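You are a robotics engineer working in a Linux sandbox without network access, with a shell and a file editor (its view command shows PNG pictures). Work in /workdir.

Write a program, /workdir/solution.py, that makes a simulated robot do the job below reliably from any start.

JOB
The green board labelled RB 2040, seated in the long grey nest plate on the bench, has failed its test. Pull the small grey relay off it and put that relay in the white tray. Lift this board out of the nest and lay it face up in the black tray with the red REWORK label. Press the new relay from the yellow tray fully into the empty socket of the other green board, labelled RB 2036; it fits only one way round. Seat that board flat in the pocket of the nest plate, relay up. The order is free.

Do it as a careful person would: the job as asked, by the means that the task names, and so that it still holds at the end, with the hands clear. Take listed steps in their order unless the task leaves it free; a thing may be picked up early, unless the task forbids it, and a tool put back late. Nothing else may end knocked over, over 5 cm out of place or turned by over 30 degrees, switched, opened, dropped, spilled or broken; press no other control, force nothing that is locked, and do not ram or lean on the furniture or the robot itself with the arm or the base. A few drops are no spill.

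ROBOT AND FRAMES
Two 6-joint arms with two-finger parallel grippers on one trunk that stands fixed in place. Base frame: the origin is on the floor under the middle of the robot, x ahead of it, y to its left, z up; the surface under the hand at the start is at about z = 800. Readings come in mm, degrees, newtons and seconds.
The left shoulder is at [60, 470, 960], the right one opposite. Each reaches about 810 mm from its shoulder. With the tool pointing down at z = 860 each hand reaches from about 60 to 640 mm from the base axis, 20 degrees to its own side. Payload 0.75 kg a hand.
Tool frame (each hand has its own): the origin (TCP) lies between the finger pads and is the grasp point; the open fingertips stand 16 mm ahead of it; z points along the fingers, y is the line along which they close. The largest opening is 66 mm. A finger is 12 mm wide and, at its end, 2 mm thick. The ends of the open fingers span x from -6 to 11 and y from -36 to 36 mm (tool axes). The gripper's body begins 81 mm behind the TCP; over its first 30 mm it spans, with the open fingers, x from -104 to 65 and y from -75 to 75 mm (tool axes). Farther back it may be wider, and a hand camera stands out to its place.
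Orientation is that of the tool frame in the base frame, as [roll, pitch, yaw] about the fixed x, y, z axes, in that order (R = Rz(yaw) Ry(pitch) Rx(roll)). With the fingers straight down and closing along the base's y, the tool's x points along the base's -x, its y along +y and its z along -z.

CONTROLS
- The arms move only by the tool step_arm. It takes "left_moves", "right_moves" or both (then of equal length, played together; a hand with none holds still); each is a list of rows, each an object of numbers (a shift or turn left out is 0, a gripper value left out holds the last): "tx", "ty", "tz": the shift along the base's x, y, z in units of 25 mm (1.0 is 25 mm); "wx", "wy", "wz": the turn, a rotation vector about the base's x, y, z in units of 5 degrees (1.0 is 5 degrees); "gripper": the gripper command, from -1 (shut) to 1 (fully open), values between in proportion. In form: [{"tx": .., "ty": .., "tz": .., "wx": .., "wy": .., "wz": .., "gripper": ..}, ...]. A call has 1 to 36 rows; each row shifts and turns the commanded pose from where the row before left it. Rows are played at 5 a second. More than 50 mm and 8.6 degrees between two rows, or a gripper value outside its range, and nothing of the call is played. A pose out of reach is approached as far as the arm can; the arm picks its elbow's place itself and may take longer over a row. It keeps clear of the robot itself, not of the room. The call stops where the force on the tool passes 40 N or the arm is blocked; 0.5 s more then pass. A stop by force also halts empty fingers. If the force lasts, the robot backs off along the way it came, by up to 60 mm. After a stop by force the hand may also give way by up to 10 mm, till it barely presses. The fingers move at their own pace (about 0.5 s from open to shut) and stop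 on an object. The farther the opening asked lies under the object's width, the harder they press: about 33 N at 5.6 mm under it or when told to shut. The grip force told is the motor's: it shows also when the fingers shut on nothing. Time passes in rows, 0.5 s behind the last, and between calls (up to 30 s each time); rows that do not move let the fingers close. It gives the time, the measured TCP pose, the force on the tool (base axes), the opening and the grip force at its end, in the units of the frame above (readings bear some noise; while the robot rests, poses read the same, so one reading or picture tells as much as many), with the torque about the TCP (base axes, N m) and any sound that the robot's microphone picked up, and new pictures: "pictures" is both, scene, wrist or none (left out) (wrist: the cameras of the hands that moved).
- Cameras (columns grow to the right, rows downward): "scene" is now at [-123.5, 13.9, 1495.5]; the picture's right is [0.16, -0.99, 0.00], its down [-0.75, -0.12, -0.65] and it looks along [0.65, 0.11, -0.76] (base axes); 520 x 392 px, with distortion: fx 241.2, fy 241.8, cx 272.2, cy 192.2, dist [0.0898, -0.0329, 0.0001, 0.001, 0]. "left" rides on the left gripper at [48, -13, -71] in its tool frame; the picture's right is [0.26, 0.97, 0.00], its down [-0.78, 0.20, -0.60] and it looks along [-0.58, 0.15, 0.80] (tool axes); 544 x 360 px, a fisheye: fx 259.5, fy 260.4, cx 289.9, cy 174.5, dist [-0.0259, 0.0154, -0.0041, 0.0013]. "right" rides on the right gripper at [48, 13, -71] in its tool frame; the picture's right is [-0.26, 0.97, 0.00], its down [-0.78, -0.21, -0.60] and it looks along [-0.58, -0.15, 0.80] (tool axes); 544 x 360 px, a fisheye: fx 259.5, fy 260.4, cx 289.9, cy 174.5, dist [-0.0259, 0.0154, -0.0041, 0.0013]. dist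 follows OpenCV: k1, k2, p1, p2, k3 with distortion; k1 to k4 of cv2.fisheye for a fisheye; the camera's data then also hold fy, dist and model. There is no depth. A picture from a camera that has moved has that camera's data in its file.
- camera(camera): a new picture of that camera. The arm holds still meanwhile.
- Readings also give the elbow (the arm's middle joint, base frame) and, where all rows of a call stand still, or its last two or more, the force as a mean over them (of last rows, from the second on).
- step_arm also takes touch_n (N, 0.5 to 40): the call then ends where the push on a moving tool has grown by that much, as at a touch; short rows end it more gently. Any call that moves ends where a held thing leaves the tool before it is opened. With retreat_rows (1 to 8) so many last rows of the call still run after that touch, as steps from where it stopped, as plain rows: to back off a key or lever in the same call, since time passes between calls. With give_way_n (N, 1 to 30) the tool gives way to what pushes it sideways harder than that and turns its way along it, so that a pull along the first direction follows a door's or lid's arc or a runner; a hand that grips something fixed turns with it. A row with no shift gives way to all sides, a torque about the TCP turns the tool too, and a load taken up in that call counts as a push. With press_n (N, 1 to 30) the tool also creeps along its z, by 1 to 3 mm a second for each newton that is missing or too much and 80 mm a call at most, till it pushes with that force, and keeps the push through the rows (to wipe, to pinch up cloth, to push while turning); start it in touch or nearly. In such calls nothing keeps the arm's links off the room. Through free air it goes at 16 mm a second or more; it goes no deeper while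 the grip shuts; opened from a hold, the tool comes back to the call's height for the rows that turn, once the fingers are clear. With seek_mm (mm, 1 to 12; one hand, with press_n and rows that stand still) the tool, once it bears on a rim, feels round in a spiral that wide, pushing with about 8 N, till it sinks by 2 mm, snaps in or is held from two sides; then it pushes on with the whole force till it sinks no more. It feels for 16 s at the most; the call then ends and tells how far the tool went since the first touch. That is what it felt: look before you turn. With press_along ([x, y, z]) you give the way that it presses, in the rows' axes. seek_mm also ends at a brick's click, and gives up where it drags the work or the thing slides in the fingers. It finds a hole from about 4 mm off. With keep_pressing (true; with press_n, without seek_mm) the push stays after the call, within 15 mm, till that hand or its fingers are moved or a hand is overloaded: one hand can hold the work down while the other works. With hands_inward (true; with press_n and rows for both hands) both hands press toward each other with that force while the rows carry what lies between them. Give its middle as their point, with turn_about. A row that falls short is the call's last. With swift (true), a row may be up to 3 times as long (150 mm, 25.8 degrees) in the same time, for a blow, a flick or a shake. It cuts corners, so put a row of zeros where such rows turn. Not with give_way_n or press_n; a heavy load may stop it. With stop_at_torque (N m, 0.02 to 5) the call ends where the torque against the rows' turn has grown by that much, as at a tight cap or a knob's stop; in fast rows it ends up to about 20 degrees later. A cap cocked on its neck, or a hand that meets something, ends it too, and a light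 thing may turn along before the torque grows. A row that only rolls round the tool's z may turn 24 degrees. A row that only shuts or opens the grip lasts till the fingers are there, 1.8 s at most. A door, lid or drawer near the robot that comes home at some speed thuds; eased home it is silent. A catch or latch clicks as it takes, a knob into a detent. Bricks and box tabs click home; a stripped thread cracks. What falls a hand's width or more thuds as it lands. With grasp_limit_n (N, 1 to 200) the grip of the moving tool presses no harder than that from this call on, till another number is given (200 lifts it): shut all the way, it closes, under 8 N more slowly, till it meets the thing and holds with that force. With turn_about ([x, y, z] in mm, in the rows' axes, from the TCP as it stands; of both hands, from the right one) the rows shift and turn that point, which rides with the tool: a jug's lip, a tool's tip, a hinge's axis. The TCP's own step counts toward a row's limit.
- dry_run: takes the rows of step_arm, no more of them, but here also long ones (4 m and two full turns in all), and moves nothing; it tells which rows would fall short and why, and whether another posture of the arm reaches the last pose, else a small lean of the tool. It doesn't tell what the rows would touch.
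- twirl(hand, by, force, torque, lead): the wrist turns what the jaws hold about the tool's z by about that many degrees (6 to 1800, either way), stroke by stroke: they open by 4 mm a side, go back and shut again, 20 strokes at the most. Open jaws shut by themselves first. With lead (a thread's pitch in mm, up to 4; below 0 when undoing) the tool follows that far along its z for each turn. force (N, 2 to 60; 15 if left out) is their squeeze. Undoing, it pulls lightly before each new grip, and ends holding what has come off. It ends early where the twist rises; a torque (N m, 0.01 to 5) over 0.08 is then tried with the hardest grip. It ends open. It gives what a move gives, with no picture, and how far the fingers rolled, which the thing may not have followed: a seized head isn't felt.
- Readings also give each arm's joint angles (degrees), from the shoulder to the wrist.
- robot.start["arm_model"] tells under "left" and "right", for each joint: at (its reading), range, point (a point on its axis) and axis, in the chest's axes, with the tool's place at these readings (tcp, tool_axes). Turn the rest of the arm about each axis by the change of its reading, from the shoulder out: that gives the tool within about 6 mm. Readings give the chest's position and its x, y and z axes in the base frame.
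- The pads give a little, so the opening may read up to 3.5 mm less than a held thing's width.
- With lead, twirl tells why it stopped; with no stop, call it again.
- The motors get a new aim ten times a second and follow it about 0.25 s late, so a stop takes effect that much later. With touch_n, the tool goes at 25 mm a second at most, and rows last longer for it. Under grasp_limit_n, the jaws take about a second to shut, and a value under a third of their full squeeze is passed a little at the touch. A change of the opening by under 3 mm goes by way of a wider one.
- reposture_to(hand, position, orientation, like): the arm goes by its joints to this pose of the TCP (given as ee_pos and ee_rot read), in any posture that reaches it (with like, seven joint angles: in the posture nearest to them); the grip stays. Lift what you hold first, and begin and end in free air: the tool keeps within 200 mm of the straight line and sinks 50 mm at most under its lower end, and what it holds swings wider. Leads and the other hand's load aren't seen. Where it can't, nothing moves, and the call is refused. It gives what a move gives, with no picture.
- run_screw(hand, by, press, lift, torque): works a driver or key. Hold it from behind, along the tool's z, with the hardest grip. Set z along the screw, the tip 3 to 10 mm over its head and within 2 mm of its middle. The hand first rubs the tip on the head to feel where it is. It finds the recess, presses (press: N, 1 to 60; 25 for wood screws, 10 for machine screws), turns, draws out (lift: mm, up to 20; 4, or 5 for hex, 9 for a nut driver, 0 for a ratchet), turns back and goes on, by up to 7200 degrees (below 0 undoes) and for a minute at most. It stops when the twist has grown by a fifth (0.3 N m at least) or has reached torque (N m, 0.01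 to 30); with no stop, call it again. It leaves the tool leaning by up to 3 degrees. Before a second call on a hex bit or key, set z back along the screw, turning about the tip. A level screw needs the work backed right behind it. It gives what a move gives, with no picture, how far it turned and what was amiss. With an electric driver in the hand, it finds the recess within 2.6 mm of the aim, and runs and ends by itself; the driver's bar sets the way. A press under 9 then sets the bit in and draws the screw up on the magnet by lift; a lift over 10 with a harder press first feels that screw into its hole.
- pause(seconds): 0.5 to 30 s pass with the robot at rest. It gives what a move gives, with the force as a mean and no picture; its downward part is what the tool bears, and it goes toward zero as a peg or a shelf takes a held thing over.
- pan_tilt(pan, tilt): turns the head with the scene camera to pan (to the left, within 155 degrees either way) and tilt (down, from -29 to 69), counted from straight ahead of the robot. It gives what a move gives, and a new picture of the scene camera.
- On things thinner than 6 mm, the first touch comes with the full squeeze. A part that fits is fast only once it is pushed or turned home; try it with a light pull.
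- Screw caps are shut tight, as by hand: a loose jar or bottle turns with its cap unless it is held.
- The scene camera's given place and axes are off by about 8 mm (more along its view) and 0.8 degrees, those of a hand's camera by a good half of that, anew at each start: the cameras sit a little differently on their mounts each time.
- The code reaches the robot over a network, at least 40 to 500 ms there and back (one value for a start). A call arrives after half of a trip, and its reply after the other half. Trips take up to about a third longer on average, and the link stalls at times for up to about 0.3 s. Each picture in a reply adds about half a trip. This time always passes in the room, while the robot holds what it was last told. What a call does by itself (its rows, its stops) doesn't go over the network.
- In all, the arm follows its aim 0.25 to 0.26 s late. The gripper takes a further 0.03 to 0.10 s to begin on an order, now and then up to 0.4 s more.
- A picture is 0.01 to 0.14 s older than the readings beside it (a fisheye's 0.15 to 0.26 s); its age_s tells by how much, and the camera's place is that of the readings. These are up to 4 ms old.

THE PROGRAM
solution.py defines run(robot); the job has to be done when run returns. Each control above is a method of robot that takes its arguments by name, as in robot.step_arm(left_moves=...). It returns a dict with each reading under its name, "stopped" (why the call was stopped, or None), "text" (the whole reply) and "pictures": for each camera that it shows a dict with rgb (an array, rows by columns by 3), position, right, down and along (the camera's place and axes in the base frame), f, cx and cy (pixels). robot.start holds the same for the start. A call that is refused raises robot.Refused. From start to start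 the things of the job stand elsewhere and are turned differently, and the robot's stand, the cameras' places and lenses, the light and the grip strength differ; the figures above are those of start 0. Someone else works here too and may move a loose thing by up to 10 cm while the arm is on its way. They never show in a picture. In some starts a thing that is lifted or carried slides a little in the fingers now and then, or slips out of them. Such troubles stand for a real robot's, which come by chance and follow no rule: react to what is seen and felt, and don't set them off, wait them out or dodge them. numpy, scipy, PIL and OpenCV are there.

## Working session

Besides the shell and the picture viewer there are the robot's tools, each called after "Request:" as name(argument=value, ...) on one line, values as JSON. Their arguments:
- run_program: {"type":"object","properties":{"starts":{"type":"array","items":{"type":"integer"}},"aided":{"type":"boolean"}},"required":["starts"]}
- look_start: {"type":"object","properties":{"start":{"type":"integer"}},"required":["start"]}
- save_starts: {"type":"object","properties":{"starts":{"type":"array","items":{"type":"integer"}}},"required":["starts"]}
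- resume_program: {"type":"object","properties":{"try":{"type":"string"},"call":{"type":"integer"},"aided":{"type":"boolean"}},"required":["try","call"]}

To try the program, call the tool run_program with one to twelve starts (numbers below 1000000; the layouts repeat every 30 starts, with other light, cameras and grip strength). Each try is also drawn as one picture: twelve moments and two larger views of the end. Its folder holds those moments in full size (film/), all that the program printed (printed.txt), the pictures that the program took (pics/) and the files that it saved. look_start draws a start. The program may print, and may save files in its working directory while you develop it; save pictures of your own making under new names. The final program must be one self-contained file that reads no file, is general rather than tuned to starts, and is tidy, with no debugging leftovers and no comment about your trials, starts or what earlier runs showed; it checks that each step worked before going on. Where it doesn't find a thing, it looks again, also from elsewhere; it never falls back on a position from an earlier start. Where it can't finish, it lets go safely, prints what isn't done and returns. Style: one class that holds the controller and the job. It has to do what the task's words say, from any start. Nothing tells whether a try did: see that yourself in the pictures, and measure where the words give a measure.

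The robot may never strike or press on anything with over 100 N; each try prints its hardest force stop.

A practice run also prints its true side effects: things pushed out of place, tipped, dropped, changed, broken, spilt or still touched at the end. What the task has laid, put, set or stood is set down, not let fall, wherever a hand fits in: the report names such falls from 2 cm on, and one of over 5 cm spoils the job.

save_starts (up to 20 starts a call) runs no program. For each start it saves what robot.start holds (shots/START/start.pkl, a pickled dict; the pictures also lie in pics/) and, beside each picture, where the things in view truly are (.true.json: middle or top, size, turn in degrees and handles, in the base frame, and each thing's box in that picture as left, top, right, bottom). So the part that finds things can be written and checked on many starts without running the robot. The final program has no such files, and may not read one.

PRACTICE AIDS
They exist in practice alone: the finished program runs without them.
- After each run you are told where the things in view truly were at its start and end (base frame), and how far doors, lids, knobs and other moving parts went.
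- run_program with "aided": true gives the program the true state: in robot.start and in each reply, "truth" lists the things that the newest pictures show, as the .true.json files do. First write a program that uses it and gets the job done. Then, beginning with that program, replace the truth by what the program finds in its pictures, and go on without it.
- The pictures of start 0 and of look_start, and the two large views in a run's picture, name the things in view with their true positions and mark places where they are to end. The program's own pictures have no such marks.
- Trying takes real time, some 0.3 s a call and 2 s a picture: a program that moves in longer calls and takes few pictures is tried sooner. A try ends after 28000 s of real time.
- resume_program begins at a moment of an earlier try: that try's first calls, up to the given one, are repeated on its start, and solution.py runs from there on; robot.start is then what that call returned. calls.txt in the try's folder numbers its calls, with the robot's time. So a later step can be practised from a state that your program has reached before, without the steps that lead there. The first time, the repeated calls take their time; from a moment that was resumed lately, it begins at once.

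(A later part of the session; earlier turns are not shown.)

View /workdir/view/a.png

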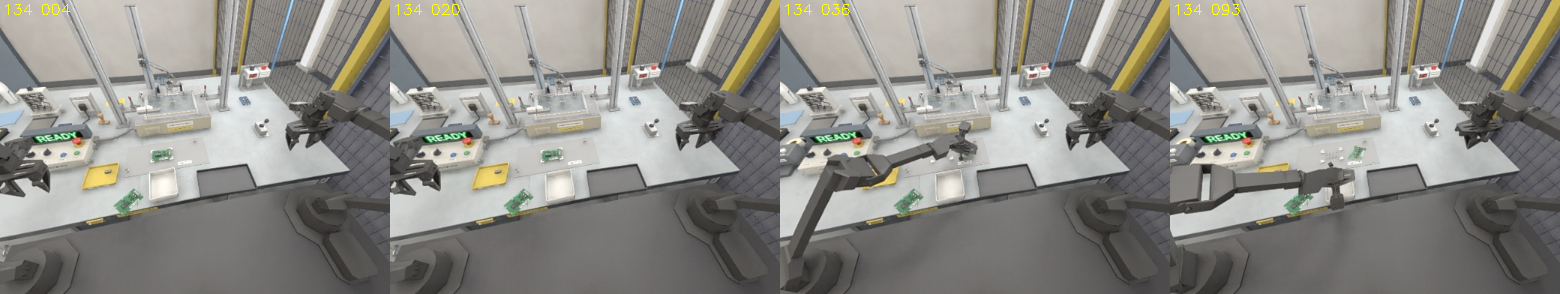

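Request:
run_program(starts=[140,141,142,143,144,145,146,147,148,149])

```text
start 140: the program ran to its end; ended at 587 s after 202 calls; force stops 0; side effects: none; picture: runs/050_start140/film.png
truly, at the start (base frame, mm): relay board middle [500.0, 151.0, 816.0], turned 90.0 degrees; plug-in relay middle [496.0, 169.0, 820.0], turned 90.0 degrees; weighing tray middle [324.0, 218.0, 817.0], turned 91.0 degrees; rework tray top [330.0, -69.0, 804.0], turned 90.0 degrees; empty-socket board middle [291.0, 365.0, 806.0], turned -29.0 degrees; grey nest pocket top [500.0, 151.0, 809.0], turned 90.0 degrees; lid valve lever middle [552.0, -445.0, 896.0], turned to -25.0 degrees (shut -25.0, open 25.0); relay tray middle [430.0, 431.0, 809.0], turned 90.0 degrees; plug-in relay middle [445.0, 406.0, 810.0], turned 90.0 degrees; start button middle [555.0, 547.0, 860.0], slid to -0.0 (shut 0.0, open 4.0); reset button middle [555.0, 605.0, 860.0], slid to -0.0 (shut 0.0, open 4.0); emergency stop button middle [620.0, 555.0, 878.0], slid to 0.0 (shut 0.0, open 8.0); mode dial middle [580.0, 680.0, 864.0], turned to 0.0 degrees (shut 0.0, open 120.0); tool drawer middle [408.0, -410.0, 617.0], slid to 0.0 (shut 0.0, open 380.0); tester power switch middle [580.0, 748.0, 864.0], turned to 60.0 degrees (shut 0.0, open 60.0)
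truly, at the end (base frame, mm): relay board middle [328.0, -41.0, 810.0], turned -90.0 degrees; plug-in relay middle [333.0, 195.0, 810.0], turned -89.0 degrees; weighing tray middle [324.0, 218.0, 817.0], turned 91.0 degrees; rework tray top [330.0, -69.0, 804.0], turned 90.0 degrees; empty-socket board middle [500.0, 152.0, 816.0], turned 90.0 degrees; grey nest pocket top [500.0, 151.0, 809.0], turned 90.0 degrees; relay tray middle [430.0, 431.0, 809.0], turned 90.0 degrees; lid valve lever middle [552.0, -445.0, 896.0], turned to -25.0 degrees (shut -25.0, open 25.0); emergency stop button middle [620.0, 555.0, 878.0], slid to 0.0 (shut 0.0, open 8.0); plug-in relay middle [496.0, 170.0, 820.0], turned 90.0 degrees; mode dial middle [580.0, 680.0, 864.0], turned to 0.0 degrees (shut 0.0, open 120.0); tool drawer middle [408.0, -410.0, 617.0], slid to 0.0 (shut 0.0, open 380.0); rework tray middle [330.0, -69.0, 811.0], turned 90.0 degrees
truly, parts that move: lid valve lever turns from -25 (shut) to 25 (open) degrees: -25 at the start, -25 to -25 on the way, -25 at the end; start button slides from 0 (shut) to 4 (open) mm: -0 at the start, -0 to -0 on the way, -0 at the end; reset button slides from 0 (shut) to 4 (open) mm: -0 at the start, -0 to -0 on the way, -0 at the end; emergency stop button slides from 0 (shut) to 8 (open) mm: 0 at the start, 0 to 0 on the way, 0 at the end; mode dial turns from 0 (shut) to 120 (open) degrees: 0 at the start, 0 to 0 on the way, 0 at the end; tool drawer slides from 0 (shut) to 380 (open) mm: 0 at the start, 0 to 0 on the way, 0 at the end; tester power switch turns from 0 (shut) to 60 (open) degrees: 60 at the start, 60 to 60 on the way, 60 at the end; acrylic lid turns from 0 (shut) to 80 (open) degrees: -0 at the start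, -0 to -0 on the way, -0 at the end
Trouble: board RB 2036 slipped out of the left hand
Trouble: board RB 2036 slipped out of the left hand
Done: putting the old relay in the white tray
Done: laying board RB 2040 in the black tray
Done: pressing the new relay into board RB 2036
Done: seating board RB 2036 in the nest

start 141: the program ran to its end; ended at 452 s after 166 calls; force stops 0; side effects: none; picture: runs/050_start141/film.png
truly, at the start (base frame, mm): relay board middle [500.0, 30.0, 816.0], turned 90.0 degrees; plug-in relay middle [496.0, 48.0, 820.0], turned 90.0 degrees; weighing tray middle [320.0, 30.0, 817.0], turned 90.0 degrees; rework tray top [330.0, -190.0, 804.0], turned 90.0 degrees; empty-socket board middle [285.0, 279.0, 806.0], turned -37.0 degrees; grey nest pocket top [500.0, 30.0, 809.0], turned 90.0 degrees; rework tray middle [330.0, -190.0, 811.0], turned 90.0 degrees; plug-in relay middle [445.0, 285.0, 810.0], turned 90.0 degrees; relay tray middle [430.0, 310.0, 809.0], turned 90.0 degrees; nest plate middle [500.0, 0.0, 812.0], turned 90.0 degrees; start button middle [555.0, 447.0, 860.0], slid to -0.0 (shut 0.0, open 4.0); reset button middle [555.0, 505.0, 860.0], slid to -0.0 (shut 0.0, open 4.0); emergency stop button middle [620.0, 455.0, 878.0], slid to 0.0 (shut 0.0, open 8.0); mode dial middle [580.0, 580.0, 864.0], turned to 0.0 degrees (shut 0.0, open 120.0)
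truly, at the end (base frame, mm): relay board middle [330.0, -163.0, 810.0], turned 90.0 degrees; plug-in relay middle [322.0, 39.0, 810.0], turned 90.0 degrees; weighing tray middle [320.0, 30.0, 817.0], turned 90.0 degrees; rework tray top [330.0, -190.0, 804.0], turned 90.0 degrees; empty-socket board middle [499.0, 29.0, 816.0], turned 90.0 degrees; grey nest pocket top [500.0, 30.0, 809.0], turned 90.0 degrees; relay tray middle [430.0, 310.0, 809.0], turned 90.0 degrees; lid valve lever middle [552.0, -545.0, 896.0], turned to -25.0 degrees (shut -25.0, open 25.0); start button middle [555.0, 447.0, 860.0], slid to -0.0 (shut 0.0, open 4.0); reset button middle [555.0, 505.0, 860.0], slid to -0.0 (shut 0.0, open 4.0); rework tray middle [330.0, -190.0, 811.0], turned 90.0 degrees; mode dial middle [580.0, 580.0, 864.0], turned to 0.0 degrees (shut 0.0, open 120.0); emergency stop button middle [620.0, 455.0, 878.0], slid to 0.0 (shut 0.0, open 8.0); tester power switch middle [580.0, 648.0, 864.0], turned to 60.0 degrees (shut 0.0, open 60.0); tool drawer middle [408.0, -510.0, 617.0], slid to 0.0 (shut 0.0, open 380.0)
truly, parts that move: start button slides from 0 (shut) to 4 (open) mm: -0 at the start, -0 to -0 on the way, -0 at the end; reset button slides from 0 (shut) to 4 (open) mm: -0 at the start, -0 to -0 on the way, -0 at the end; emergency stop button slides from 0 (shut) to 8 (open) mm: 0 at the start, 0 to 0 on the way, 0 at the end; mode dial turns from 0 (shut) to 120 (open) degrees: 0 at the start, 0 to 0 on the way, 0 at the end; tester power switch turns from 0 (shut) to 60 (open) degrees: 60 at the start, 60 to 60 on the way, 60 at the end; tool drawer slides from 0 (shut) to 380 (open) mm: 0 at the start, 0 to 0 on the way, 0 at the end;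 lid valve lever turns from -25 (shut) to 25 (open) degrees: -25 at the start, -25 to -25 on the way, -25 at the end; acrylic lid turns from 0 (shut) to 80 (open) degrees: -0 at the start, -0 to -0 on the way, -0 at the end
Done: putting the old relay in the white tray
Done: laying board RB 2040 in the black tray
Done: pressing the new relay into board RB 2036
Done: seating board RB 2036 in the nest

start 142: the program ran to its end; ended at 479 s after 162 calls; force stops 0; side effects: none; picture: runs/050_start142/film.png
truly, at the start (base frame, mm): relay board middle [500.0, 28.0, 816.0], turned 90.0 degrees; plug-in relay middle [496.0, 46.0, 820.0], turned 90.0 degrees; weighing tray middle [320.0, 28.0, 817.0], turned 90.0 degrees; rework tray top [330.0, -192.0, 804.0], turned 90.0 degrees; empty-socket board middle [281.0, 294.0, 806.0], turned -29.0 degrees; grey nest pocket top [500.0, 28.0, 809.0], turned 90.0 degrees; plug-in relay middle [445.0, 283.0, 810.0], turned 90.0 degrees; rework tray middle [330.0, -192.0, 811.0], turned 90.0 degrees; relay tray middle [430.0, 308.0, 809.0], turned 90.0 degrees; nest plate middle [500.0, -2.0, 812.0], turned 90.0 degrees; start button middle [555.0, 447.0, 860.0], slid to -0.0 (shut 0.0, open 4.0); emergency stop button middle [620.0, 455.0, 878.0], slid to 0.0 (shut 0.0, open 8.0); reset button middle [555.0, 505.0, 860.0], slid to -0.0 (shut 0.0, open 4.0)
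truly, at the end (base frame, mm): relay board middle [331.0, -166.0, 810.0], turned 91.0 degrees; plug-in relay middle [345.0, 21.0, 810.0], turned 90.0 degrees; weighing tray middle [320.0, 28.0, 817.0], turned 90.0 degrees; rework tray top [330.0, -192.0, 804.0], turned 90.0 degrees; empty-socket board middle [500.0, 28.0, 816.0], turned 90.0 degrees; grey nest pocket top [500.0, 28.0, 809.0], turned 90.0 degrees; relay tray middle [430.0, 308.0, 809.0], turned 90.0 degrees; lid valve lever middle [552.0, -545.0, 896.0], turned to -25.0 degrees (shut -25.0, open 25.0); rework tray middle [330.0, -192.0, 811.0], turned 90.0 degrees; start button middle [555.0, 447.0, 860.0], slid to -0.0 (shut 0.0, open 4.0); reset button middle [555.0, 505.0, 860.0], slid to -0.0 (shut 0.0, open 4.0); mode dial middle [580.0, 580.0, 864.0], turned to 0.0 degrees (shut 0.0, open 120.0); emergency stop button middle [620.0, 455.0, 878.0], slid to 0.0 (shut 0.0, open 8.0); tester power switch middle [580.0, 648.0, 864.0], turned to 60.0 degrees (shut 0.0, open 60.0); tool drawer middle [408.0, -510.0, 617.0], slid to 0.0 (shut 0.0, open 380.0)
truly, parts that move: start button slides from 0 (shut) to 4 (open) mm: -0 at the start, -0 to -0 on the way, -0 at the end; emergency stop button slides from 0 (shut) to 8 (open) mm: 0 at the start, 0 to 0 on the way, 0 at the end; reset button slides from 0 (shut) to 4 (open) mm: -0 at the start, -0 to -0 on the way, -0 at the end; mode dial turns from 0 (shut) to 120 (open) degrees: 0 at the start, 0 to 0 on the way, 0 at the end; tester power switch turns from 0 (shut) to 60 (open) degrees: 60 at the start, 60 to 60 on the way, 60 at the end; tool drawer slides from 0 (shut) to 380 (open) mm: 0 at the start, 0 to 0 on the way, 0 at the end;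 lid valve lever turns from -25 (shut) to 25 (open) degrees: -25 at the start, -25 to -25 on the way, -25 at the end; acrylic lid turns from 0 (shut) to 80 (open) degrees: -0 at the start, -0 to -0 on the way, -0 at the end
Done: putting the old relay in the white tray
Done: laying board RB 2040 in the black tray
Done: pressing the new relay into board RB 2036
Done: seating board RB 2036 in the nest

start 143: the program ran to its end; ended at 547 s after 187 calls; force stops 0; side effects: none; picture: runs/050_start143/film.png
truly, at the start (base frame, mm): relay board middle [500.0, 15.0, 816.0], turned 90.0 degrees; plug-in relay middle [496.0, 33.0, 820.0], turned 90.0 degrees; weighing tray middle [320.0, 15.0, 817.0], turned 90.0 degrees; rework tray top [379.0, -337.0, 804.0], turned 172.0 degrees; empty-socket board middle [280.0, 181.0, 806.0], turned -64.0 degrees; grey nest pocket top [500.0, 15.0, 809.0], turned 90.0 degrees; nest plate middle [500.0, -15.0, 812.0], turned 90.0 degrees; plug-in relay middle [445.0, 270.0, 810.0], turned 90.0 degrees; relay tray middle [430.0, 295.0, 809.0], turned 90.0 degrees; rework tray middle [379.0, -337.0, 811.0], turned 172.0 degrees; start button middle [555.0, 447.0, 860.0], slid to -0.0 (shut 0.0, open 4.0)
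truly, at the end (base frame, mm): relay board middle [360.0, -351.0, 810.0], turned -11.0 degrees; plug-in relay middle [335.0, 8.0, 810.0], turned 61.0 degrees; weighing tray middle [321.0, 13.0, 817.0], turned 90.0 degrees; rework tray top [379.0, -337.0, 804.0], turned 172.0 degrees; empty-socket board middle [502.0, 14.0, 816.0], turned 90.0 degrees; grey nest pocket top [500.0, 15.0, 809.0], turned 90.0 degrees; rework tray middle [379.0, -337.0, 811.0], turned 172.0 degrees; relay tray middle [430.0, 295.0, 809.0], turned 90.0 degrees; start button middle [555.0, 447.0, 860.0], slid to -0.0 (shut 0.0, open 4.0); reset button middle [555.0, 505.0, 860.0], slid to -0.0 (shut 0.0, open 4.0); lid valve lever middle [552.0, -545.0, 896.0], turned to -25.0 degrees (shut -25.0, open 25.0); mode dial middle [580.0, 580.0, 864.0], turned to 0.0 degrees (shut 0.0, open 120.0); emergency stop button middle [620.0, 455.0, 878.0], slid to 0.0 (shut 0.0, open 8.0); tester power switch middle [580.0, 648.0, 864.0], turned to 60.0 degrees (shut 0.0, open 60.0); tool drawer middle [408.0, -510.0, 617.0], slid to 0.0 (shut 0.0, open 380.0)
truly, parts that move: start button slides from 0 (shut) to 4 (open) mm: -0 at the start, -0 to -0 on the way, -0 at the end; reset button slides from 0 (shut) to 4 (open) mm: -0 at the start, -0 to -0 on the way, -0 at the end; mode dial turns from 0 (shut) to 120 (open) degrees: 0 at the start, 0 to 0 on the way, 0 at the end; emergency stop button slides from 0 (shut) to 8 (open) mm: 0 at the start, 0 to 0 on the way, 0 at the end; tester power switch turns from 0 (shut) to 60 (open) degrees: 60 at the start, 60 to 60 on the way, 60 at the end; lid valve lever turns from -25 (shut) to 25 (open) degrees: -25 at the start, -25 to -25 on the way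, -25 at the end; tool drawer slides from 0 (shut) to 380 (open) mm: 0 at the start, 0 to 0 on the way, 0 at the end; acrylic lid turns from 0 (shut) to 80 (open) degrees: -0 at the start, -0 to -0 on the way, -0 at the end
Done: putting the old relay in the white tray
Done: laying board RB 2040 in the black tray
Done: pressing the new relay into board RB 2036
Done: seating board RB 2036 in the nest

start 144: the program ran to its end; ended at 439 s after 162 calls; force stops 0; side effects: none; picture: runs/050_start144/film.png
truly, at the start (base frame, mm): relay board middle [550.0, 152.0, 816.0], turned 90.0 degrees; plug-in relay middle [546.0, 170.0, 820.0], turned 90.0 degrees; weighing tray middle [370.0, 152.0, 817.0], turned 90.0 degrees; rework tray top [380.0, -68.0, 804.0], turned 90.0 degrees; empty-socket board middle [330.0, 355.0, 806.0], turned 109.0 degrees; grey nest pocket top [550.0, 152.0, 809.0], turned 90.0 degrees; rework tray middle [380.0, -68.0, 811.0], turned 90.0 degrees; relay tray middle [480.0, 432.0, 809.0], turned 90.0 degrees; plug-in relay middle [495.0, 407.0, 810.0], turned 90.0 degrees; nest plate middle [550.0, 122.0, 812.0], turned 90.0 degrees; start button middle [605.0, 447.0, 860.0], slid to -0.0 (shut 0.0, open 4.0); reset button middle [605.0, 505.0, 860.0], slid to -0.0 (shut 0.0, open 4.0); emergency stop button middle [670.0, 455.0, 878.0], slid to 0.0 (shut 0.0, open 8.0); mode dial middle [630.0, 580.0, 864.0], turned to 0.0 degrees (shut 0.0, open 120.0)
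truly, at the end (base frame, mm): relay board middle [375.0, -24.0, 810.0], turned 90.0 degrees; plug-in relay middle [370.0, 126.0, 810.0], turned 90.0 degrees; weighing tray middle [370.0, 152.0, 817.0], turned 90.0 degrees; rework tray top [380.0, -68.0, 804.0], turned 90.0 degrees; empty-socket board middle [551.0, 152.0, 816.0], turned 90.0 degrees; grey nest pocket top [549.0, 152.0, 809.0], turned 90.0 degrees; relay tray middle [480.0, 432.0, 809.0], turned 90.0 degrees; lid valve lever middle [602.0, -545.0, 896.0], turned to -25.0 degrees (shut -25.0, open 25.0); mode dial middle [630.0, 580.0, 864.0], turned to 0.0 degrees (shut 0.0, open 120.0); emergency stop button middle [670.0, 455.0, 878.0], slid to 0.0 (shut 0.0, open 8.0)
truly, parts that move: start button slides from 0 (shut) to 4 (open) mm: -0 at the start, -0 to -0 on the way, -0 at the end; reset button slides from 0 (shut) to 4 (open) mm: -0 at the start, -0 to -0 on the way, -0 at the end; emergency stop button slides from 0 (shut) to 8 (open) mm: 0 at the start, 0 to 0 on the way, 0 at the end; mode dial turns from 0 (shut) to 120 (open) degrees: 0 at the start, 0 to 0 on the way, 0 at the end; lid valve lever turns from -25 (shut) to 25 (open) degrees: -25 at the start, -25 to -25 on the way, -25 at the end; outer clamp bar turns from 0 (shut) to 88 (open) degrees: 0 at the start, 0 to 0 on the way, 0 at the end; outer toggle clamp turns from 0 (shut) to 58 (open) degrees: -0 at the start, -0 to -0 on the way, -0 at the end; acrylic lid turns from 0 (shut) to 80 (open) degrees: -0 at the start, -0 to -0 on the way, -0 at the end
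Done: putting the old relay in the white tray
Done: laying board RB 2040 in the black tray
Done: pressing the new relay into board RB 2036
Done: seating board RB 2036 in the nest

start 145: the program ran to its end; ended at 477 s after 162 calls; force stops 0; side effects: none; picture: runs/050_start145/film.png
truly, at the start (base frame, mm): relay board middle [550.0, 44.0, 816.0], turned 90.0 degrees; plug-in relay middle [546.0, 62.0, 820.0], turned 90.0 degrees; weighing tray middle [353.0, 44.0, 817.0], turned 74.0 degrees; rework tray top [349.0, -187.0, 804.0], turned -89.0 degrees; empty-socket board middle [358.0, 196.0, 806.0], turned -172.0 degrees; grey nest pocket top [550.0, 44.0, 809.0], turned 90.0 degrees; rework tray middle [349.0, -187.0, 811.0], turned -89.0 degrees; nest plate middle [550.0, 14.0, 812.0], turned 90.0 degrees; plug-in relay middle [495.0, 299.0, 810.0], turned 90.0 degrees; relay tray middle [480.0, 324.0, 809.0], turned 90.0 degrees
truly, at the end (base frame, mm): relay board middle [351.0, -167.0, 810.0], turned 92.0 degrees; plug-in relay middle [362.0, 38.0, 810.0], turned 89.0 degrees; weighing tray middle [353.0, 44.0, 817.0], turned 74.0 degrees; rework tray top [349.0, -187.0, 804.0], turned -89.0 degrees; empty-socket board middle [550.0, 45.0, 816.0], turned 91.0 degrees; grey nest pocket top [550.0, 44.0, 809.0], turned 90.0 degrees; relay tray middle [480.0, 324.0, 809.0], turned 90.0 degrees; rework tray middle [349.0, -187.0, 811.0], turned -89.0 degrees; lid valve lever middle [602.0, -495.0, 896.0], turned to -25.0 degrees (shut -25.0, open 25.0); emergency stop button middle [670.0, 505.0, 878.0], slid to 0.0 (shut 0.0, open 8.0); mode dial middle [630.0, 630.0, 864.0], turned to 0.0 degrees (shut 0.0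, open 120.0)
truly, parts that move: start button slides from 0 (shut) to 4 (open) mm: -0 at the start, -0 to -0 on the way, -0 at the end; reset button slides from 0 (shut) to 4 (open) mm: -0 at the start, -0 to -0 on the way, -0 at the end; emergency stop button slides from 0 (shut) to 8 (open) mm: 0 at the start, 0 to 0 on the way, 0 at the end; mode dial turns from 0 (shut) to 120 (open) degrees: 0 at the start, 0 to 0 on the way, 0 at the end; lid valve lever turns from -25 (shut) to 25 (open) degrees: -25 at the start, -25 to -25 on the way, -25 at the end; acrylic lid turns from 0 (shut) to 80 (open) degrees: -0 at the start, -0 to -0 on the way, -0 at the end; outer clamp bar turns from 0 (shut) to 88 (open) degrees: 0 at the start, 0 to 0 on the way, 0 at the end; outer toggle clamp turns from 0 (shut) to 58 (open) degrees: -0 at the start, -0 to -0 on the way, -0 at the end
Done: putting the old relay in the white tray
Done: laying board RB 2040 in the black tray
Done: pressing the new relay into board RB 2036
Done: seating board RB 2036 in the nest

start 146: the program ran to its end; ended at 492 s after 165 calls; force stops 0; side effects: none; picture: runs/050_start146/film.png
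truly, at the start (base frame, mm): relay board middle [550.0, 85.0, 816.0], turned 90.0 degrees; plug-in relay middle [546.0, 103.0, 820.0], turned 90.0 degrees; weighing tray middle [357.0, 92.0, 817.0], turned 170.0 degrees; rework tray top [345.0, -175.0, 804.0], turned -89.0 degrees; empty-socket board middle [325.0, 306.0, 806.0], turned 111.0 degrees; grey nest pocket top [550.0, 85.0, 809.0], turned 90.0 degrees; rework tray middle [345.0, -175.0, 811.0], turned -89.0 degrees; nest plate middle [550.0, 55.0, 812.0], turned 90.0 degrees; plug-in relay middle [495.0, 340.0, 810.0], turned 90.0 degrees; relay tray middle [480.0, 365.0, 809.0], turned 90.0 degrees
truly, at the end (base frame, mm): relay board middle [335.0, -135.0, 810.0], turned 90.0 degrees; plug-in relay middle [356.0, 84.0, 810.0], turned 168.0 degrees; weighing tray middle [357.0, 92.0, 817.0], turned 170.0 degrees; rework tray top [345.0, -175.0, 804.0], turned -89.0 degrees; empty-socket board middle [551.0, 86.0, 816.0], turned 90.0 degrees; grey nest pocket top [550.0, 85.0, 809.0], turned 90.0 degrees; relay tray middle [480.0, 365.0, 809.0], turned 90.0 degrees; rework tray middle [345.0, -175.0, 811.0], turned -89.0 degrees; lid valve lever middle [602.0, -545.0, 896.0], turned to -25.0 degrees (shut -25.0, open 25.0); reset button middle [605.0, 505.0, 860.0], slid to -0.0 (shut 0.0, open 4.0); mode dial middle [630.0, 580.0, 864.0], turned to 0.0 degrees (shut 0.0, open 120.0); emergency stop button middle [670.0, 455.0, 878.0], slid to 0.0 (shut 0.0, open 8.0); tester power switch middle [630.0, 648.0, 864.0], turned to 60.0 degrees (shut 0.0, open 60.0)
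truly, parts that move: start button slides from 0 (shut) to 4 (open) mm: -0 at the start, -0 to -0 on the way, -0 at the end; reset button slides from 0 (shut) to 4 (open) mm: -0 at the start, -0 to -0 on the way, -0 at the end; mode dial turns from 0 (shut) to 120 (open) degrees: 0 at the start, 0 to 0 on the way, 0 at the end; emergency stop button slides from 0 (shut) to 8 (open) mm: 0 at the start, 0 to 0 on the way, 0 at the end; lid valve lever turns from -25 (shut) to 25 (open) degrees: -25 at the start, -25 to -25 on the way, -25 at the end; acrylic lid turns from 0 (shut) to 80 (open) degrees: -0 at the start, -0 to -0 on the way, -0 at the end; outer toggle clamp turns from 0 (shut) to 58 (open) degrees: -0 at the start, -0 to -0 on the way, -0 at the end; outer clamp bar turns from 0 (shut) to 88 (open) degrees: 0 at the start, 0 to 0 on the way, 0 at the end
Done: putting the old relay in the white tray
Done: laying board RB 2040 in the black tray
Done: pressing the new relay into board RB 2036
Done: seating board RB 2036 in the nest

start 147: the program ran to its end; ended at 609 s after 218 calls; force stops 0; side effects: none; picture: runs/050_start147/film.png
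truly, at the start (base frame, mm): relay board middle [500.0, -99.0, 816.0], turned 90.0 degrees; plug-in relay middle [496.0, -81.0, 820.0], turned 90.0 degrees; weighing tray middle [320.0, -99.0, 817.0], turned 90.0 degrees; rework tray top [296.0, -383.0, 804.0], turned 86.0 degrees; empty-socket board middle [270.0, 161.0, 806.0], turned -113.0 degrees; grey nest pocket top [500.0, -99.0, 809.0], turned 90.0 degrees; plug-in relay middle [445.0, 156.0, 810.0], turned 90.0 degrees; relay tray middle [430.0, 181.0, 809.0], turned 90.0 degrees; nest plate middle [500.0, -129.0, 812.0], turned 90.0 degrees; rework tray middle [296.0, -383.0, 811.0], turned 86.0 degrees; lid valve lever middle [552.0, -445.0, 896.0], turned to -25.0 degrees (shut -25.0, open 25.0)
truly, at the end (base frame, mm): relay board middle [290.0, -328.0, 810.0], turned 90.0 degrees; plug-in relay middle [311.0, -101.0, 810.0], turned -150.0 degrees; weighing tray middle [320.0, -98.0, 817.0], turned 90.0 degrees; rework tray top [296.0, -383.0, 804.0], turned 86.0 degrees; empty-socket board middle [501.0, -99.0, 816.0], turned 90.0 degrees; grey nest pocket top [501.0, -98.0, 809.0], turned 90.0 degrees; rework tray middle [296.0, -383.0, 811.0], turned 86.0 degrees; lid valve lever middle [552.0, -445.0, 896.0], turned to -25.0 degrees (shut -25.0, open 25.0); start button middle [555.0, 547.0, 860.0], slid to -0.0 (shut 0.0, open 4.0); reset button middle [555.0, 605.0, 860.0], slid to -0.0 (shut 0.0, open 4.0); relay tray middle [430.0, 181.0, 809.0], turned 90.0 degrees; emergency stop button middle [620.0, 555.0, 878.0], slid to 0.0 (shut 0.0, open 8.0); tool drawer middle [408.0, -410.0, 617.0], slid to 0.0 (shut 0.0, open 380.0); mode dial middle [580.0, 680.0, 864.0], turned to 0.0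 degrees (shut 0.0, open 120.0)
truly, parts that move: lid valve lever turns from -25 (shut) to 25 (open) degrees: -25 at the start, -25 to -25 on the way, -25 at the end; start button slides from 0 (shut) to 4 (open) mm: -0 at the start, -0 to -0 on the way, -0 at the end; reset button slides from 0 (shut) to 4 (open) mm: -0 at the start, -0 to -0 on the way, -0 at the end; emergency stop button slides from 0 (shut) to 8 (open) mm: 0 at the start, 0 to 0 on the way, 0 at the end; tool drawer slides from 0 (shut) to 380 (open) mm: 0 at the start, 0 to 0 on the way, 0 at the end; mode dial turns from 0 (shut) to 120 (open) degrees: 0 at the start, 0 to 0 on the way, 0 at the end; acrylic lid turns from 0 (shut) to 80 (open) degrees: -0 at the start, -0 to -0 on the way, -0 at the end; inner clamp bar turns from 0 (shut) to 88 (open) degrees: 0 at the start, 0 to 0 on the way, 0 at the end
Done: putting the old relay in the white tray
Done: laying board RB 2040 in the black tray
Done: pressing the new relay into board RB 2036
Done: seating board RB 2036 in the nest

start 148: the program ran to its end; ended at 724 s after 287 calls; force stops 0; side effects: none; picture: runs/050_start148/film.png
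truly, at the start (base frame, mm): relay board middle [550.0, -75.0, 816.0], turned 90.0 degrees; plug-in relay middle [546.0, -57.0, 820.0], turned 90.0 degrees; weighing tray middle [348.0, -73.0, 817.0], turned -178.0 degrees; rework tray top [359.0, -322.0, 804.0], turned 92.0 degrees; empty-socket board middle [321.0, 98.0, 806.0], turned -18.0 degrees; grey nest pocket top [550.0, -75.0, 809.0], turned 90.0 degrees; rework tray middle [359.0, -322.0, 811.0], turned 92.0 degrees; nest plate middle [550.0, -105.0, 812.0], turned 90.0 degrees; lid valve lever middle [602.0, -445.0, 896.0], turned to -25.0 degrees (shut -25.0, open 25.0); plug-in relay middle [495.0, 180.0, 810.0], turned 90.0 degrees; relay tray middle [480.0, 205.0, 809.0], turned 90.0 degrees
truly, at the end (base frame, mm): relay board middle [352.0, -283.0, 810.0], turned 91.0 degrees; plug-in relay middle [347.0, -59.0, 810.0], turned 104.0 degrees; weighing tray middle [348.0, -73.0, 817.0], turned -178.0 degrees; rework tray top [359.0, -322.0, 804.0], turned 92.0 degrees; empty-socket board middle [547.0, -78.0, 816.0], turned 90.0 degrees; grey nest pocket top [548.0, -77.0, 809.0], turned 90.0 degrees; rework tray middle [359.0, -322.0, 811.0], turned 92.0 degrees; lid valve lever middle [602.0, -445.0, 896.0], turned to -25.0 degrees (shut -25.0, open 25.0); start button middle [605.0, 547.0, 860.0], slid to -0.0 (shut 0.0, open 4.0); relay tray middle [480.0, 205.0, 809.0], turned 90.0 degrees; reset button middle [605.0, 605.0, 860.0], slid to -0.0 (shut 0.0, open 4.0)
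truly, parts that move: lid valve lever turns from -25 (shut) to 25 (open) degrees: -25 at the start, -25 to -25 on the way, -25 at the end; start button slides from 0 (shut) to 4 (open) mm: -0 at the start, -0 to -0 on the way, -0 at the end; reset button slides from 0 (shut) to 4 (open) mm: -0 at the start, -0 to -0 on the way, -0 at the end; tool drawer slides from 0 (shut) to 380 (open) mm: 0 at the start, 0 to 0 on the way, 0 at the end; acrylic lid turns from 0 (shut) to 80 (open) degrees: -0 at the start, -0 to -0 on the way, -0 at the end; inner clamp bar turns from 0 (shut) to 88 (open) degrees: 0 at the start, 0 to 0 on the way, 0 at the end; inner toggle clamp turns from 0 (shut) to 58 (open) degrees: -0 at the start, -0 to -0 on the way, -0 at the end; outer clamp bar turns from 0 (shut) to 88 (open) degrees: 0 at the start, 0 to 0 on the way, 0 at the end
Trouble: the new relay does not go in
Done: putting the old relay in the white tray
Done: laying board RB 2040 in the black tray
Done: pressing the new relay into board RB 2036
Done: seating board RB 2036 in the nest

start 149: the program ran to its end; ended at 442 s after 159 calls; force stops 0; side effects: none; picture: runs/050_start149/film.png
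truly, at the start (base frame, mm): relay board middle [541.0, 10.0, 816.0], turned 90.0 degrees; plug-in relay middle [537.0, 28.0, 820.0], turned 90.0 degrees; weighing tray middle [361.0, 10.0, 817.0], turned 90.0 degrees; rework tray top [371.0, -210.0, 804.0], turned 90.0 degrees; empty-socket board middle [290.0, 205.0, 806.0], turned 98.0 degrees; grey nest pocket top [541.0, 10.0, 809.0], turned 90.0 degrees; rework tray middle [371.0, -210.0, 811.0], turned 90.0 degrees; nest plate middle [541.0, -20.0, 812.0], turned 90.0 degrees; plug-in relay middle [486.0, 265.0, 810.0], turned 90.0 degrees; relay tray middle [471.0, 290.0, 809.0], turned 90.0 degrees; lid valve lever middle [552.0, -495.0, 896.0], turned to -25.0 degrees (shut -25.0, open 25.0)
truly, at the end (base frame, mm): relay board middle [374.0, -180.0, 810.0], turned 90.0 degrees; plug-in relay middle [378.0, 22.0, 810.0], turned 91.0 degrees; weighing tray middle [361.0, 10.0, 817.0], turned 90.0 degrees; rework tray top [371.0, -210.0, 804.0], turned 90.0 degrees; empty-socket board middle [542.0, 9.0, 816.0], turned 90.0 degrees; grey nest pocket top [541.0, 10.0, 809.0], turned 90.0 degrees; lid valve lever middle [552.0, -495.0, 896.0], turned to -25.0 degrees (shut -25.0, open 25.0); rework tray middle [371.0, -210.0, 811.0], turned 90.0 degrees; relay tray middle [471.0, 290.0, 809.0], turned 90.0 degrees; start button middle [555.0, 497.0, 860.0], slid to -0.0 (shut 0.0, open 4.0); reset button middle [555.0, 555.0, 860.0], slid to -0.0 (shut 0.0, open 4.0); emergency stop button middle [620.0, 505.0, 878.0], slid to 0.0 (shut 0.0, open 8.0); mode dial middle [580.0, 630.0, 864.0], turned to 0.0 degrees (shut 0.0, open 120.0); tool drawer middle [408.0, -460.0, 617.0], slid to 0.0 (shut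 0.0, open 380.0); tester power switch middle [580.0, 698.0, 864.0], turned to 60.0 degrees (shut 0.0, open 60.0)
truly, parts that move: lid valve lever turns from -25 (shut) to 25 (open) degrees: -25 at the start, -25 to -25 on the way, -25 at the end; start button slides from 0 (shut) to 4 (open) mm: -0 at the start, -0 to -0 on the way, -0 at the end; reset button slides from 0 (shut) to 4 (open) mm: -0 at the start, -0 to -0 on the way, -0 at the end; emergency stop button slides from 0 (shut) to 8 (open) mm: 0 at the start, 0 to 0 on the way, 0 at the end; mode dial turns from 0 (shut) to 120 (open) degrees: 0 at the start, 0 to 0 on the way, 0 at the end; tester power switch turns from 0 (shut) to 60 (open) degrees: 60 at the start, 60 to 60 on the way, 60 at the end; tool drawer slides from 0 (shut) to 380 (open) mm: 0 at the start, 0 to 0 on the way, 0 at the end; acrylic lid turns from 0 (shut) to 80 (open) degrees: -0 at the start, -0 to -0 on the way, -0 at the end
Done: putting the old relay in the white tray
Done: laying board RB 2040 in the black tray
Done: pressing the new relay into board RB 2036
Done: seating board RB 2036 in the nest
```

```bash
cd /workdir && cmp solution.py old/final_048.py && echo same && python -m py_compile solution.py && wc -l solution.py && cd dev && python t_end.py 050
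```

```text
same
1763 solution.py
start140 0.40(0.97) 0.24(0.98) 0.42(0.98)
start141 -0.26(0.99) 0.19(0.98) 0.06(0.98)
start142 0.12(0.98) 0.18(0.98) 0.05(0.96)
start143 0.20(0.97) 0.01(0.95) 0.14(0.96)
start144 -0.18(0.97) 0.07(0.98) 0.12(0.98)
start145 -0.04(0.98) 0.08(0.97) 0.14(0.96)
start146 0.15(0.95) -0.19(0.97) 0.01(0.96)
start147 0.41(0.98) 0.35(0.96) -0.32(0.98)
start148 0.15(0.95) -0.07(0.98) 0.15(0.98)
start149 -0.11(0.98) -0.05(0.98) 0.11(0.97)
```

View /workdir/view/a.png

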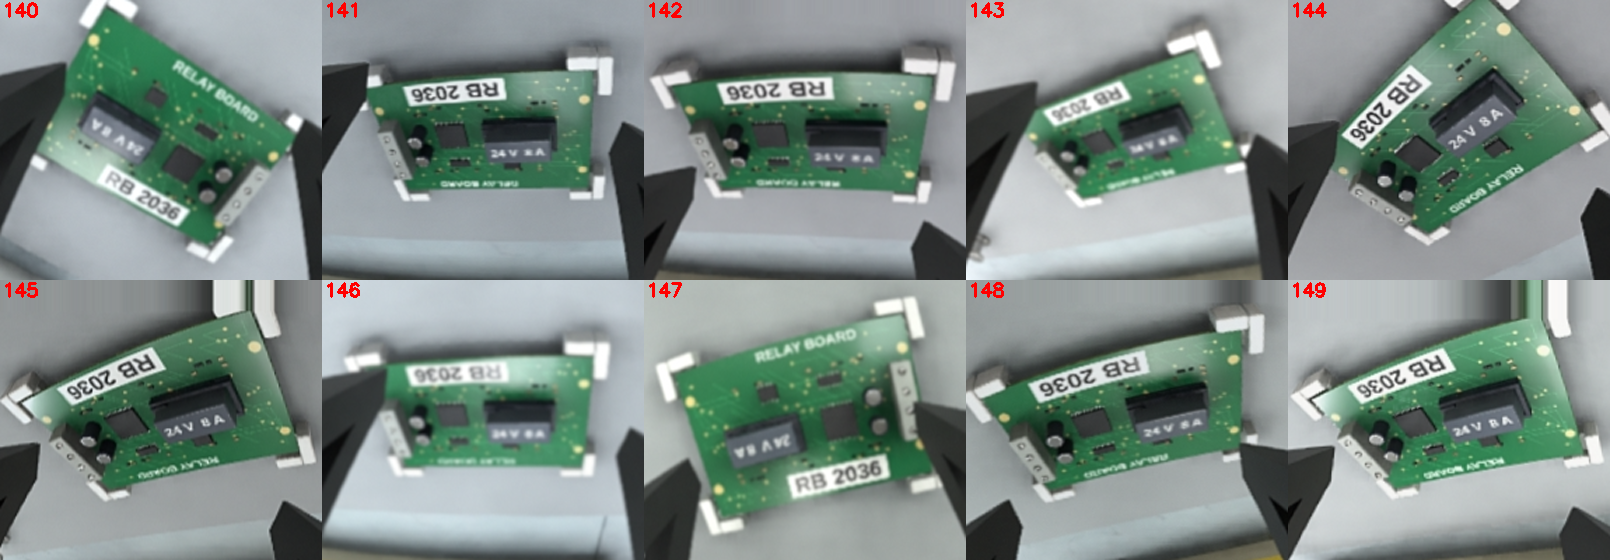

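```bash
cd /workdir && ls -la view/a.png dev/view/a.png 2>&1; grep -nE "open\(|truth|imwrite|pickle|\.save\(" solution.py | head
```

```text
ls: cannot access 'dev/view/a.png': No such file or directory
-rw-r--r-- 1 agent agent 1133221 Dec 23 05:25 view/a.png
```

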